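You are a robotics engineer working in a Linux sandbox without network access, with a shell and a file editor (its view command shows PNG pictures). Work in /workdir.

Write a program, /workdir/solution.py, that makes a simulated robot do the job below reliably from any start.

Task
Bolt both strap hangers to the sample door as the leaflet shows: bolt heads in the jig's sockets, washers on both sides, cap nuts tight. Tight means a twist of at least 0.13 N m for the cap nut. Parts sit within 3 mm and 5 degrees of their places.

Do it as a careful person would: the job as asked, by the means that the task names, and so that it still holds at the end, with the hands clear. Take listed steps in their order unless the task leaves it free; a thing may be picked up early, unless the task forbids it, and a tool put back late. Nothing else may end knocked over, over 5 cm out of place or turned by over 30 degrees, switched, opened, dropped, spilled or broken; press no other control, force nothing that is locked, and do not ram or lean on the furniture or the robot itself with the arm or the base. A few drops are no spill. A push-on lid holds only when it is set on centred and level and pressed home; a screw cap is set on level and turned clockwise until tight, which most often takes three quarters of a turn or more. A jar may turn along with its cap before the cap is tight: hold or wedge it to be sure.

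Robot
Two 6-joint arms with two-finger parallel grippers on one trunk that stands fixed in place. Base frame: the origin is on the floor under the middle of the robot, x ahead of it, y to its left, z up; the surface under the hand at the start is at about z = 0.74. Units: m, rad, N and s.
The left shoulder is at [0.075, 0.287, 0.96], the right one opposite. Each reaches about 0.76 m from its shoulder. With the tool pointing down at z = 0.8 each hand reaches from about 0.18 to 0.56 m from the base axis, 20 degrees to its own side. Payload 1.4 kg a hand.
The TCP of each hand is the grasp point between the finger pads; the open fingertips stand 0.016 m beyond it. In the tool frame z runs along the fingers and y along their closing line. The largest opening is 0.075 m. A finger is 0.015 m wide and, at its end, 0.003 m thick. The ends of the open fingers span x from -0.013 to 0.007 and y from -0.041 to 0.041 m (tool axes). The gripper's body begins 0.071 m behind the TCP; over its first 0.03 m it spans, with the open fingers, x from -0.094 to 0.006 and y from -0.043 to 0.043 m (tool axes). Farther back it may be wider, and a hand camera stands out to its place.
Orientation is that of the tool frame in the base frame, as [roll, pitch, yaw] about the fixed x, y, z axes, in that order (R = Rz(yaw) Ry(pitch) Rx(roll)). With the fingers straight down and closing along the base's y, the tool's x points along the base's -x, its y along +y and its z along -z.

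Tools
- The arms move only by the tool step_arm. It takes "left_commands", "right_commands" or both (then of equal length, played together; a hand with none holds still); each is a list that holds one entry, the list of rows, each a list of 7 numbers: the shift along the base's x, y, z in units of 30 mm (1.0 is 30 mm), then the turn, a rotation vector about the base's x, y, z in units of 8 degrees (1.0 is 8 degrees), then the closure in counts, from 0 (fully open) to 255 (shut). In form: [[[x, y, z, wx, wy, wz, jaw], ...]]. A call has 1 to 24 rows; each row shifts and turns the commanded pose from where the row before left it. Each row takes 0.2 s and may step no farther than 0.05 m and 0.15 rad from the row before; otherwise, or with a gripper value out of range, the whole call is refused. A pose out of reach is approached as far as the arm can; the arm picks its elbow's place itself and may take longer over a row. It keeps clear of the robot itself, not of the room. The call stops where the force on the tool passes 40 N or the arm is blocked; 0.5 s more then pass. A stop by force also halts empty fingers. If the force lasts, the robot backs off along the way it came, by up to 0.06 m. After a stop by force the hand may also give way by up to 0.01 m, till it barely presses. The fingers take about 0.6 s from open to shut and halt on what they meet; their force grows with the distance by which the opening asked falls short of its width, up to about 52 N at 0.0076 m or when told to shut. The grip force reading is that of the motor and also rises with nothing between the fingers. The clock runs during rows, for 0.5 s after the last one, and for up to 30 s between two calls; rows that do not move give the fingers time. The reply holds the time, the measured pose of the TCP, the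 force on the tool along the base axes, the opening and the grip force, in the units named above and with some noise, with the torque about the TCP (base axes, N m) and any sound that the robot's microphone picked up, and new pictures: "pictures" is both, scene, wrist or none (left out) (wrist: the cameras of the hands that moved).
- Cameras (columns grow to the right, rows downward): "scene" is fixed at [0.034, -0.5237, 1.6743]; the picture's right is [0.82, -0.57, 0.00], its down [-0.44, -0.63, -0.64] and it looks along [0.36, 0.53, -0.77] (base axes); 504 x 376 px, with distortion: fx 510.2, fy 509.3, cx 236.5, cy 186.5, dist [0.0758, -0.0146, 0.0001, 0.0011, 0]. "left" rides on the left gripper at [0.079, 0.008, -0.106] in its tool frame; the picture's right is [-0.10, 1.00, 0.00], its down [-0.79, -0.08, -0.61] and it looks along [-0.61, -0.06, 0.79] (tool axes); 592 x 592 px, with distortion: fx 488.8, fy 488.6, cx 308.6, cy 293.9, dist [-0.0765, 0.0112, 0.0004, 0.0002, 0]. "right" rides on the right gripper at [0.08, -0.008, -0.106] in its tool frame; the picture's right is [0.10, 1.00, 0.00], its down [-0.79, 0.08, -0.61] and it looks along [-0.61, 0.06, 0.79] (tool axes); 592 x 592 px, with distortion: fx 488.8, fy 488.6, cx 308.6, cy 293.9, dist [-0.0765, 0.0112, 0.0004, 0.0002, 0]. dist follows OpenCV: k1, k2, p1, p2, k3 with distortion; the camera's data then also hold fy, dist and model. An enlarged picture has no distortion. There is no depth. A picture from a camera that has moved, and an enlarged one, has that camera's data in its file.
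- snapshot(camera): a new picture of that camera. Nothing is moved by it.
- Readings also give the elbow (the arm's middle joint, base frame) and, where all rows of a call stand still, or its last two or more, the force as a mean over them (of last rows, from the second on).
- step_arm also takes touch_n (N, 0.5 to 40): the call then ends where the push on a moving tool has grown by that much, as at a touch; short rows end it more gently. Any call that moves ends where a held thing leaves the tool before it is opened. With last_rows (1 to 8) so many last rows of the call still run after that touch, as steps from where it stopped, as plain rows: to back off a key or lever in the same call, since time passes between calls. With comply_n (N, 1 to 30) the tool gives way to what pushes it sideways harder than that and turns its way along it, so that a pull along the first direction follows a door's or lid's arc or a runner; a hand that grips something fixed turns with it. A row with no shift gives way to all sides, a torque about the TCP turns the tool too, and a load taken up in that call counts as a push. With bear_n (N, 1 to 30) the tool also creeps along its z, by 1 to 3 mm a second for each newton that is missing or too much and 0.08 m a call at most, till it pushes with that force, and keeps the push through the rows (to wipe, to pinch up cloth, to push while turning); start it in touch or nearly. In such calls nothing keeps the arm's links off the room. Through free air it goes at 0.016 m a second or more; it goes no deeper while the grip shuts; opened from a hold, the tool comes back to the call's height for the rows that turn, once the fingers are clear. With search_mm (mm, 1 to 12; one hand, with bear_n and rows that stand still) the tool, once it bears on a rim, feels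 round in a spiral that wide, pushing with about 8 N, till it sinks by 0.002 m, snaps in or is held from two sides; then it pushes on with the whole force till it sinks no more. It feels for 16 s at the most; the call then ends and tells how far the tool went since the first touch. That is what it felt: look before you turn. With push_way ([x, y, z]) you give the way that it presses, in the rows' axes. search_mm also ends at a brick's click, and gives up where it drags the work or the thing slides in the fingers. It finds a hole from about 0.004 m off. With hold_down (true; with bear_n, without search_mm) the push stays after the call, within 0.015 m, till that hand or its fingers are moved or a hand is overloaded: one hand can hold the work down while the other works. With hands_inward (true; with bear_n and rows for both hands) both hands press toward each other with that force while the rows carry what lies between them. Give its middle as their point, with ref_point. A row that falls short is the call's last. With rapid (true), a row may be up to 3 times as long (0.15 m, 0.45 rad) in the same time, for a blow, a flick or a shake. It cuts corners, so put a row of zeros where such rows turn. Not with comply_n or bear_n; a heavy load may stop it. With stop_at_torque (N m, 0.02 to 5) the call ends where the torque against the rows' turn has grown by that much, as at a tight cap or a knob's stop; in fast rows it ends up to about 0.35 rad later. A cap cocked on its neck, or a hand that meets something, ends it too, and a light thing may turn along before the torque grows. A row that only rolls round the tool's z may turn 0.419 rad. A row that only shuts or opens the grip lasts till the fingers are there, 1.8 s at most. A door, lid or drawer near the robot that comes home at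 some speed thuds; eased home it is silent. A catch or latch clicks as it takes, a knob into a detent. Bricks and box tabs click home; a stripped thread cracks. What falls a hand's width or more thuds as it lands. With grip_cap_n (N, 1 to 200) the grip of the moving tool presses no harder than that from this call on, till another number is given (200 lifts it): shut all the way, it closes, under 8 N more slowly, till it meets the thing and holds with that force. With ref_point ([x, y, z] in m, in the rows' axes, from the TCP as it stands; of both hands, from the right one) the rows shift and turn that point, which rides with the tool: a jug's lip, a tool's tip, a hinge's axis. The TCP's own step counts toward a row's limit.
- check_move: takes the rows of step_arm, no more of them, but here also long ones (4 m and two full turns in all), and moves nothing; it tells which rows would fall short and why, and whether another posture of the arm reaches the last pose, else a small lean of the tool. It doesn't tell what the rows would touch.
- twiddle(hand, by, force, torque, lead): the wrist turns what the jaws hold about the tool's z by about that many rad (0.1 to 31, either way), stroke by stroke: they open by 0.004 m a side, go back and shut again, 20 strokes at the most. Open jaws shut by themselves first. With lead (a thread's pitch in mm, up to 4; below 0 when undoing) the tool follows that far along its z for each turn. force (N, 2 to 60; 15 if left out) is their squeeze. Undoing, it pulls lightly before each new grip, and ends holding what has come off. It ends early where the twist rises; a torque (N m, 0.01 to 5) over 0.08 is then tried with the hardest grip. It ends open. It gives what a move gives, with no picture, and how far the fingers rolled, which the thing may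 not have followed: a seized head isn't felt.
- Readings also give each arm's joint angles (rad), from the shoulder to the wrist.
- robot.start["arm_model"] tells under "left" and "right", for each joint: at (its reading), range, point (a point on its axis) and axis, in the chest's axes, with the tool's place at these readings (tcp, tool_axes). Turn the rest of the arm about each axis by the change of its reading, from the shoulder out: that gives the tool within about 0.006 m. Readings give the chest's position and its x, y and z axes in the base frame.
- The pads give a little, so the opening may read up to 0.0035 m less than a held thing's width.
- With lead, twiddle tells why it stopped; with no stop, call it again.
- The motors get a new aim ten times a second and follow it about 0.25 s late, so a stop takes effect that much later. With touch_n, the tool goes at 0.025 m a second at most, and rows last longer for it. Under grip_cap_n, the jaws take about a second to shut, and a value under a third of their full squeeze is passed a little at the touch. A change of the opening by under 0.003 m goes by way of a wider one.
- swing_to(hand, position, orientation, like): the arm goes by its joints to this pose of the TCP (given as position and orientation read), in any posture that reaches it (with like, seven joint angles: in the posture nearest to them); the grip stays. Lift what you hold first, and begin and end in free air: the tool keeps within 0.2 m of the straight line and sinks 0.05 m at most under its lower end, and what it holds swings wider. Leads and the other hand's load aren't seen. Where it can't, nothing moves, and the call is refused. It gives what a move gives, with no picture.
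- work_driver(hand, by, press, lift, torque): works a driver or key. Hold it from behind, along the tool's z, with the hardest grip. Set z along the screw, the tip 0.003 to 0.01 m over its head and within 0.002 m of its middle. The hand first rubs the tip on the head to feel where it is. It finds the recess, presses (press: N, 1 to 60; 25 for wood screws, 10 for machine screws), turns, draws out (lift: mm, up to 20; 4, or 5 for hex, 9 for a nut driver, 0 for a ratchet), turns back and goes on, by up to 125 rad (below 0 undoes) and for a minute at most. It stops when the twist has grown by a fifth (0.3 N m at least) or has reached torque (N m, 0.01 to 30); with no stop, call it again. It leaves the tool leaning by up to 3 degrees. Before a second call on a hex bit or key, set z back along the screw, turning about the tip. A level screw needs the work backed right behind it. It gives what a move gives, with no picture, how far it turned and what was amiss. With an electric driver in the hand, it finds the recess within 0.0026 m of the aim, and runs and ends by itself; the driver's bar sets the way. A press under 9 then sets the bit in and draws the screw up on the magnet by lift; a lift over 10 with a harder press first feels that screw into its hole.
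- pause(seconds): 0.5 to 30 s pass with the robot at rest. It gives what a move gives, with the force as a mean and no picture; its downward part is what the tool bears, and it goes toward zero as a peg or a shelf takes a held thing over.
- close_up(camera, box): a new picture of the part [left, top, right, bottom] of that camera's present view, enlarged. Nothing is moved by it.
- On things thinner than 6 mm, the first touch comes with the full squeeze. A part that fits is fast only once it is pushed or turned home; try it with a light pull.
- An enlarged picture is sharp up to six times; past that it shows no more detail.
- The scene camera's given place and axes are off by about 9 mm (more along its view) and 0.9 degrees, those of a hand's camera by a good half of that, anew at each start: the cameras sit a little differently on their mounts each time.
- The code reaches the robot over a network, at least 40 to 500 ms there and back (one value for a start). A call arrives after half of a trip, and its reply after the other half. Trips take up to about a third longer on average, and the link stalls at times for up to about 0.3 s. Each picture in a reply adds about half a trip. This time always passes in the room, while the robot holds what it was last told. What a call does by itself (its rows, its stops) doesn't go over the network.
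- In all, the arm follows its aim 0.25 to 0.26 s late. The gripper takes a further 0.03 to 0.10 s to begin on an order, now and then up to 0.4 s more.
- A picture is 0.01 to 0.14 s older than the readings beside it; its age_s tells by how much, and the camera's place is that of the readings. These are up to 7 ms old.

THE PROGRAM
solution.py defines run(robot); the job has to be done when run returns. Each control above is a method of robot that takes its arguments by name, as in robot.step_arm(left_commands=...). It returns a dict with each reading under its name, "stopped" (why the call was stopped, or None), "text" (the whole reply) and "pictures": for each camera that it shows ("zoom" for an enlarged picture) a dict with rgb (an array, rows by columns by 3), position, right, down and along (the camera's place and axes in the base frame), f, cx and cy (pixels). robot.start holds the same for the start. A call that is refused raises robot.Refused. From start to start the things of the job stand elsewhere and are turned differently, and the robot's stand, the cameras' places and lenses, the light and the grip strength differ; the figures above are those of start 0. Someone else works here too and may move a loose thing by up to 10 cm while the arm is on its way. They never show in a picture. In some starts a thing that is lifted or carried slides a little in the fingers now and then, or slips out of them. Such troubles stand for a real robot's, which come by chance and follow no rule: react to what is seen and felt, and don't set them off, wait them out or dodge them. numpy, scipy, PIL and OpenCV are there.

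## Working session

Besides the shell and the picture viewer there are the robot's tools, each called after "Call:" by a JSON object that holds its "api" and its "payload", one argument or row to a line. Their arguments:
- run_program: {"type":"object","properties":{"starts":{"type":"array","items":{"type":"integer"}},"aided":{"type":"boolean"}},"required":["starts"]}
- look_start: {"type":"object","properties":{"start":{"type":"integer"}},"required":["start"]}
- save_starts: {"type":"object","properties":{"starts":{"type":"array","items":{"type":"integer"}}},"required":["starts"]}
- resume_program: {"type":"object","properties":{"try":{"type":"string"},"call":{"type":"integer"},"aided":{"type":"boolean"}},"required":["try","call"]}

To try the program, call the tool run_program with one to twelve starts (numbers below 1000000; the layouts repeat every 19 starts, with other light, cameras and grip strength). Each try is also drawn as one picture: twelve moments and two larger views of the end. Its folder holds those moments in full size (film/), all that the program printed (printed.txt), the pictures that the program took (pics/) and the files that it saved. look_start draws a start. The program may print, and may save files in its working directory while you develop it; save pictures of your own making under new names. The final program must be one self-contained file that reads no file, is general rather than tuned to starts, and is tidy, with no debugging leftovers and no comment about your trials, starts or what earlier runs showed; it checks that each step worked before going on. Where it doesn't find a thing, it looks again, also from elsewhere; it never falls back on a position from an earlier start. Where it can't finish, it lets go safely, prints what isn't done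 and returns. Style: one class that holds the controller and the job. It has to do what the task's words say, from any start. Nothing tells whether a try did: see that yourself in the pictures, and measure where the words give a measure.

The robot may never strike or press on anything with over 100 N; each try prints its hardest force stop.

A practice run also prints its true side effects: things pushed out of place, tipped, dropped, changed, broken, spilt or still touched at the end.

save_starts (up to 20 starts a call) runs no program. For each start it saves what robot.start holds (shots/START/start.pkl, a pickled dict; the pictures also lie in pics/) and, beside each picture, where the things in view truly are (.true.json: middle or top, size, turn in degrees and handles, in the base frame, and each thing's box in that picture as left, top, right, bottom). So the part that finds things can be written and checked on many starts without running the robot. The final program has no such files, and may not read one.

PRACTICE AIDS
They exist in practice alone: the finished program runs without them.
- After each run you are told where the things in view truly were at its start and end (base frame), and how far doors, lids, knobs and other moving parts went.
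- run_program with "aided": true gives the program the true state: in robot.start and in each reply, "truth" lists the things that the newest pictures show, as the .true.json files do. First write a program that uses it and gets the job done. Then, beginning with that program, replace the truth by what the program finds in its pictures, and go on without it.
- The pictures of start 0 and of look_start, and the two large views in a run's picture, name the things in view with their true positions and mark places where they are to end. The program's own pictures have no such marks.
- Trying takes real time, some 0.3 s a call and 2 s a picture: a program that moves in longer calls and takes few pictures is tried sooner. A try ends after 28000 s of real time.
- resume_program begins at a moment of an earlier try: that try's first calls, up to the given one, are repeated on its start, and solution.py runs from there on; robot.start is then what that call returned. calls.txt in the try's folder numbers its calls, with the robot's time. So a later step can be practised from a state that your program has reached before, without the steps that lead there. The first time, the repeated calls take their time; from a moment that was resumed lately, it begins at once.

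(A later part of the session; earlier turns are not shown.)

View /workdir/runs/026_start98/film.png

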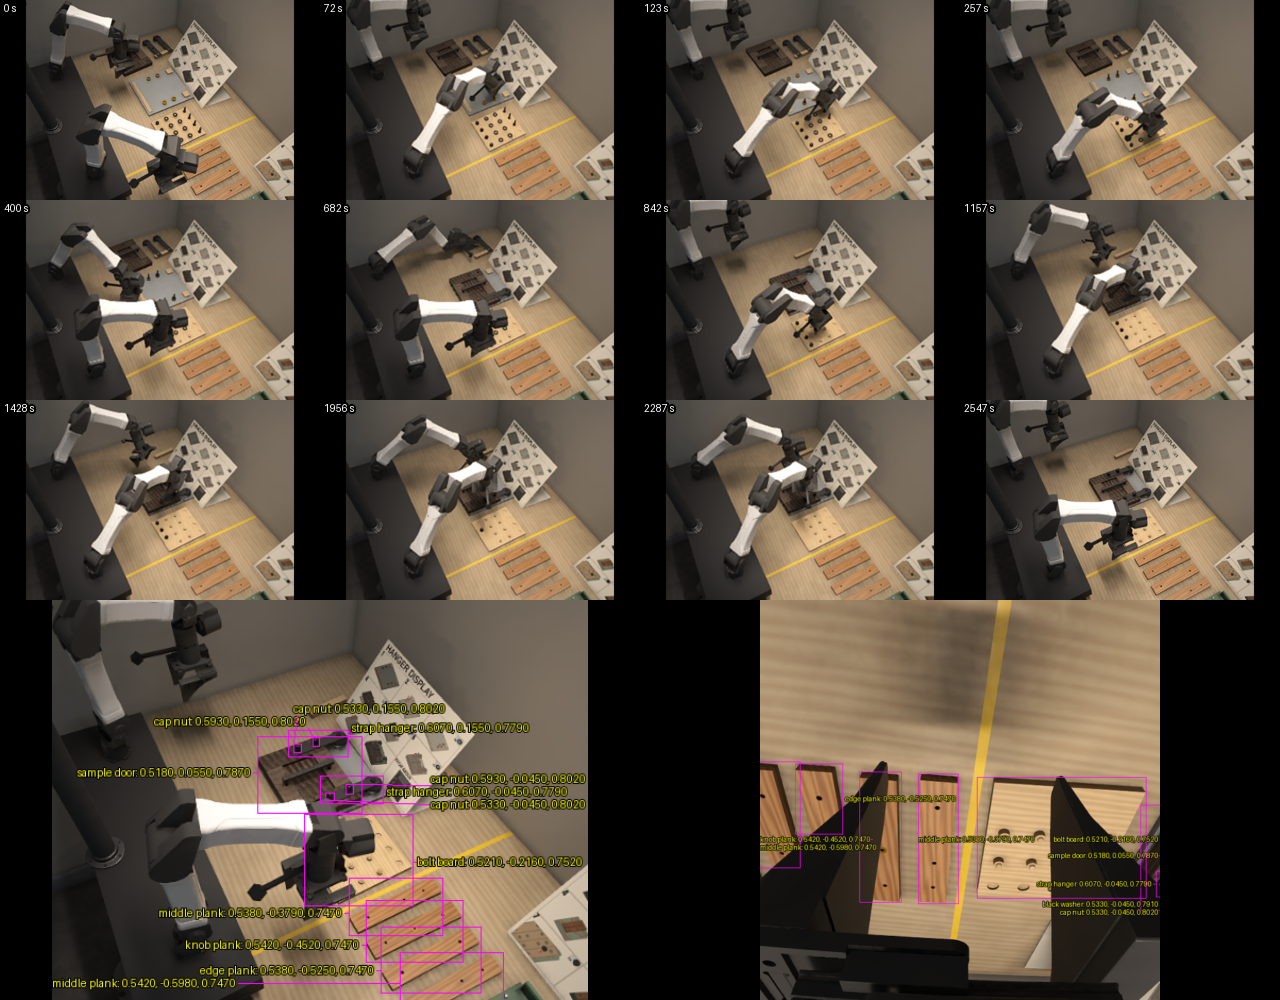

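```bash
cd /workdir && cmp solution.py final_026.py && cmp solution.py runs/026_start106/solution.py && echo same && python tmp/lint.py; grep -n -i "DEV\b\|open(\|pickle\|truth\|trial\|practice" solution.py; python - <<'E'
import glob, cv2, numpy as np
rows=[]
for s in (95,96,98,99):
    fs=sorted(glob.glob(f'runs/026_start{s}/pics/*.png'), key=lambda f:int(f.split('/')[-1].split('_')[0]))[-7:]
    print(s,[f.split('/')[-1] for f in fs])
    rows.append(np.hstack([cv2.resize((255*(cv2.imread(f)/255)**.6).astype(np.uint8),(220,220))[::-1,::-1] for f in fs]))
cv2.imwrite('tmp/end026.png',np.vstack(rows))
E
```

```text
same
once: ['__init__']
undefined: set()
classes ['HangerJob'] self attrs undefined: set()
[]
95 ['1278_left.png', '1280_zoom.png', '1282_zoom.png', '1284_left.png', '1288_right.png', '1290_zoom.png', '1292_zoom.png']
96 ['1324_left.png', '1326_zoom.png', '1328_zoom.png', '1330_left.png', '1333_right.png', '1335_zoom.png', '1337_zoom.png']
98 ['1365_left.png', '1367_zoom.png', '1369_zoom.png', '1371_left.png', '1374_right.png', '1376_zoom.png', '1379_zoom.png']
99 ['1357_left.png', '1359_zoom.png', '1361_zoom.png', '1363_left.png', '1366_right.png', '1368_zoom.png', '1371_zoom.png']
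```

View /workdir/tmp/end026.png

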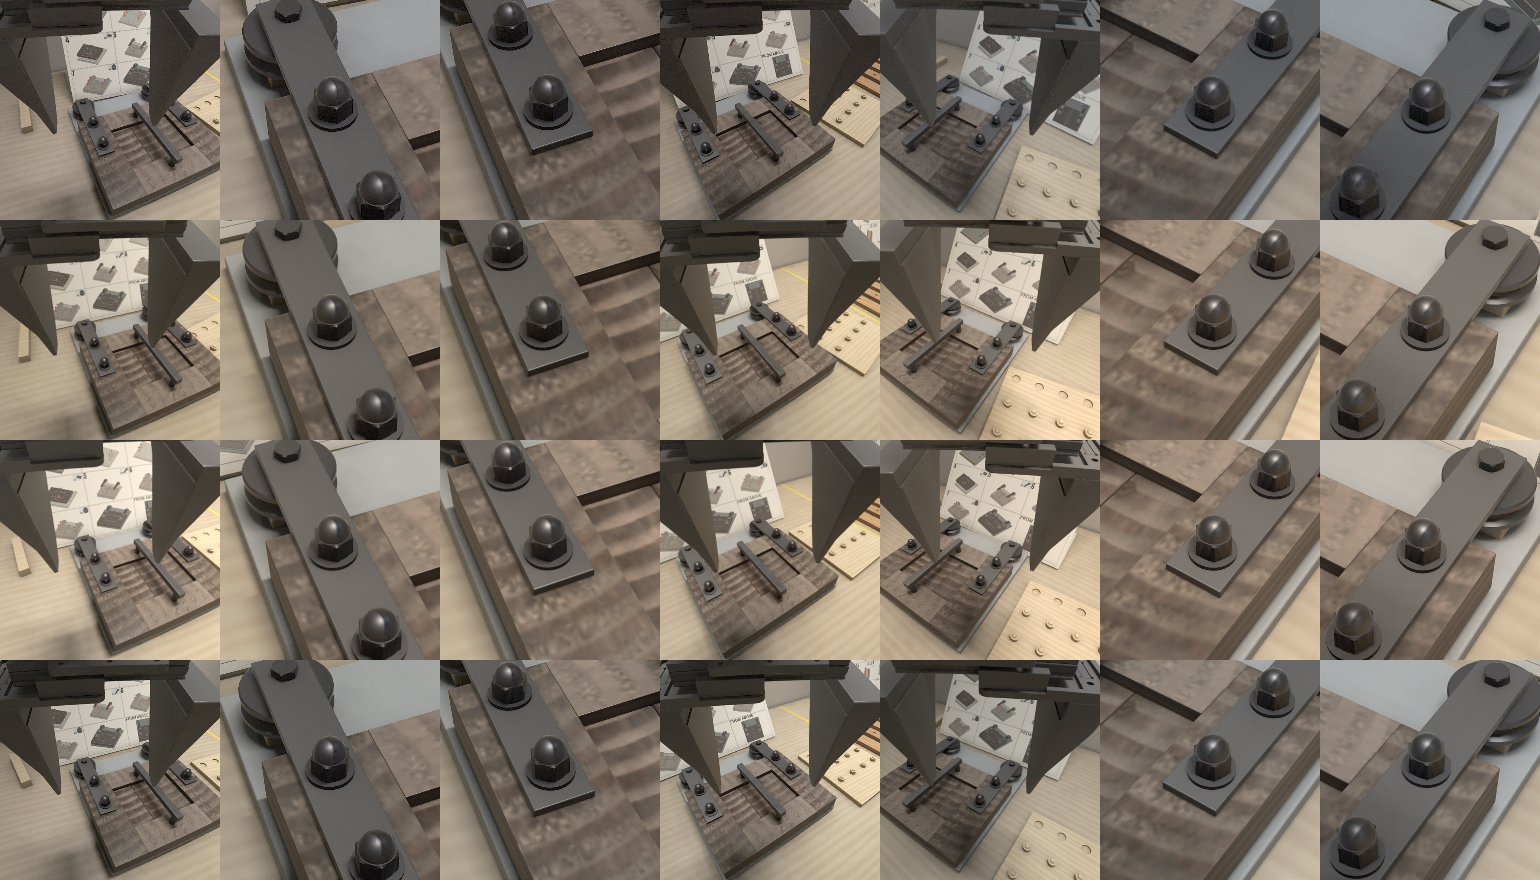

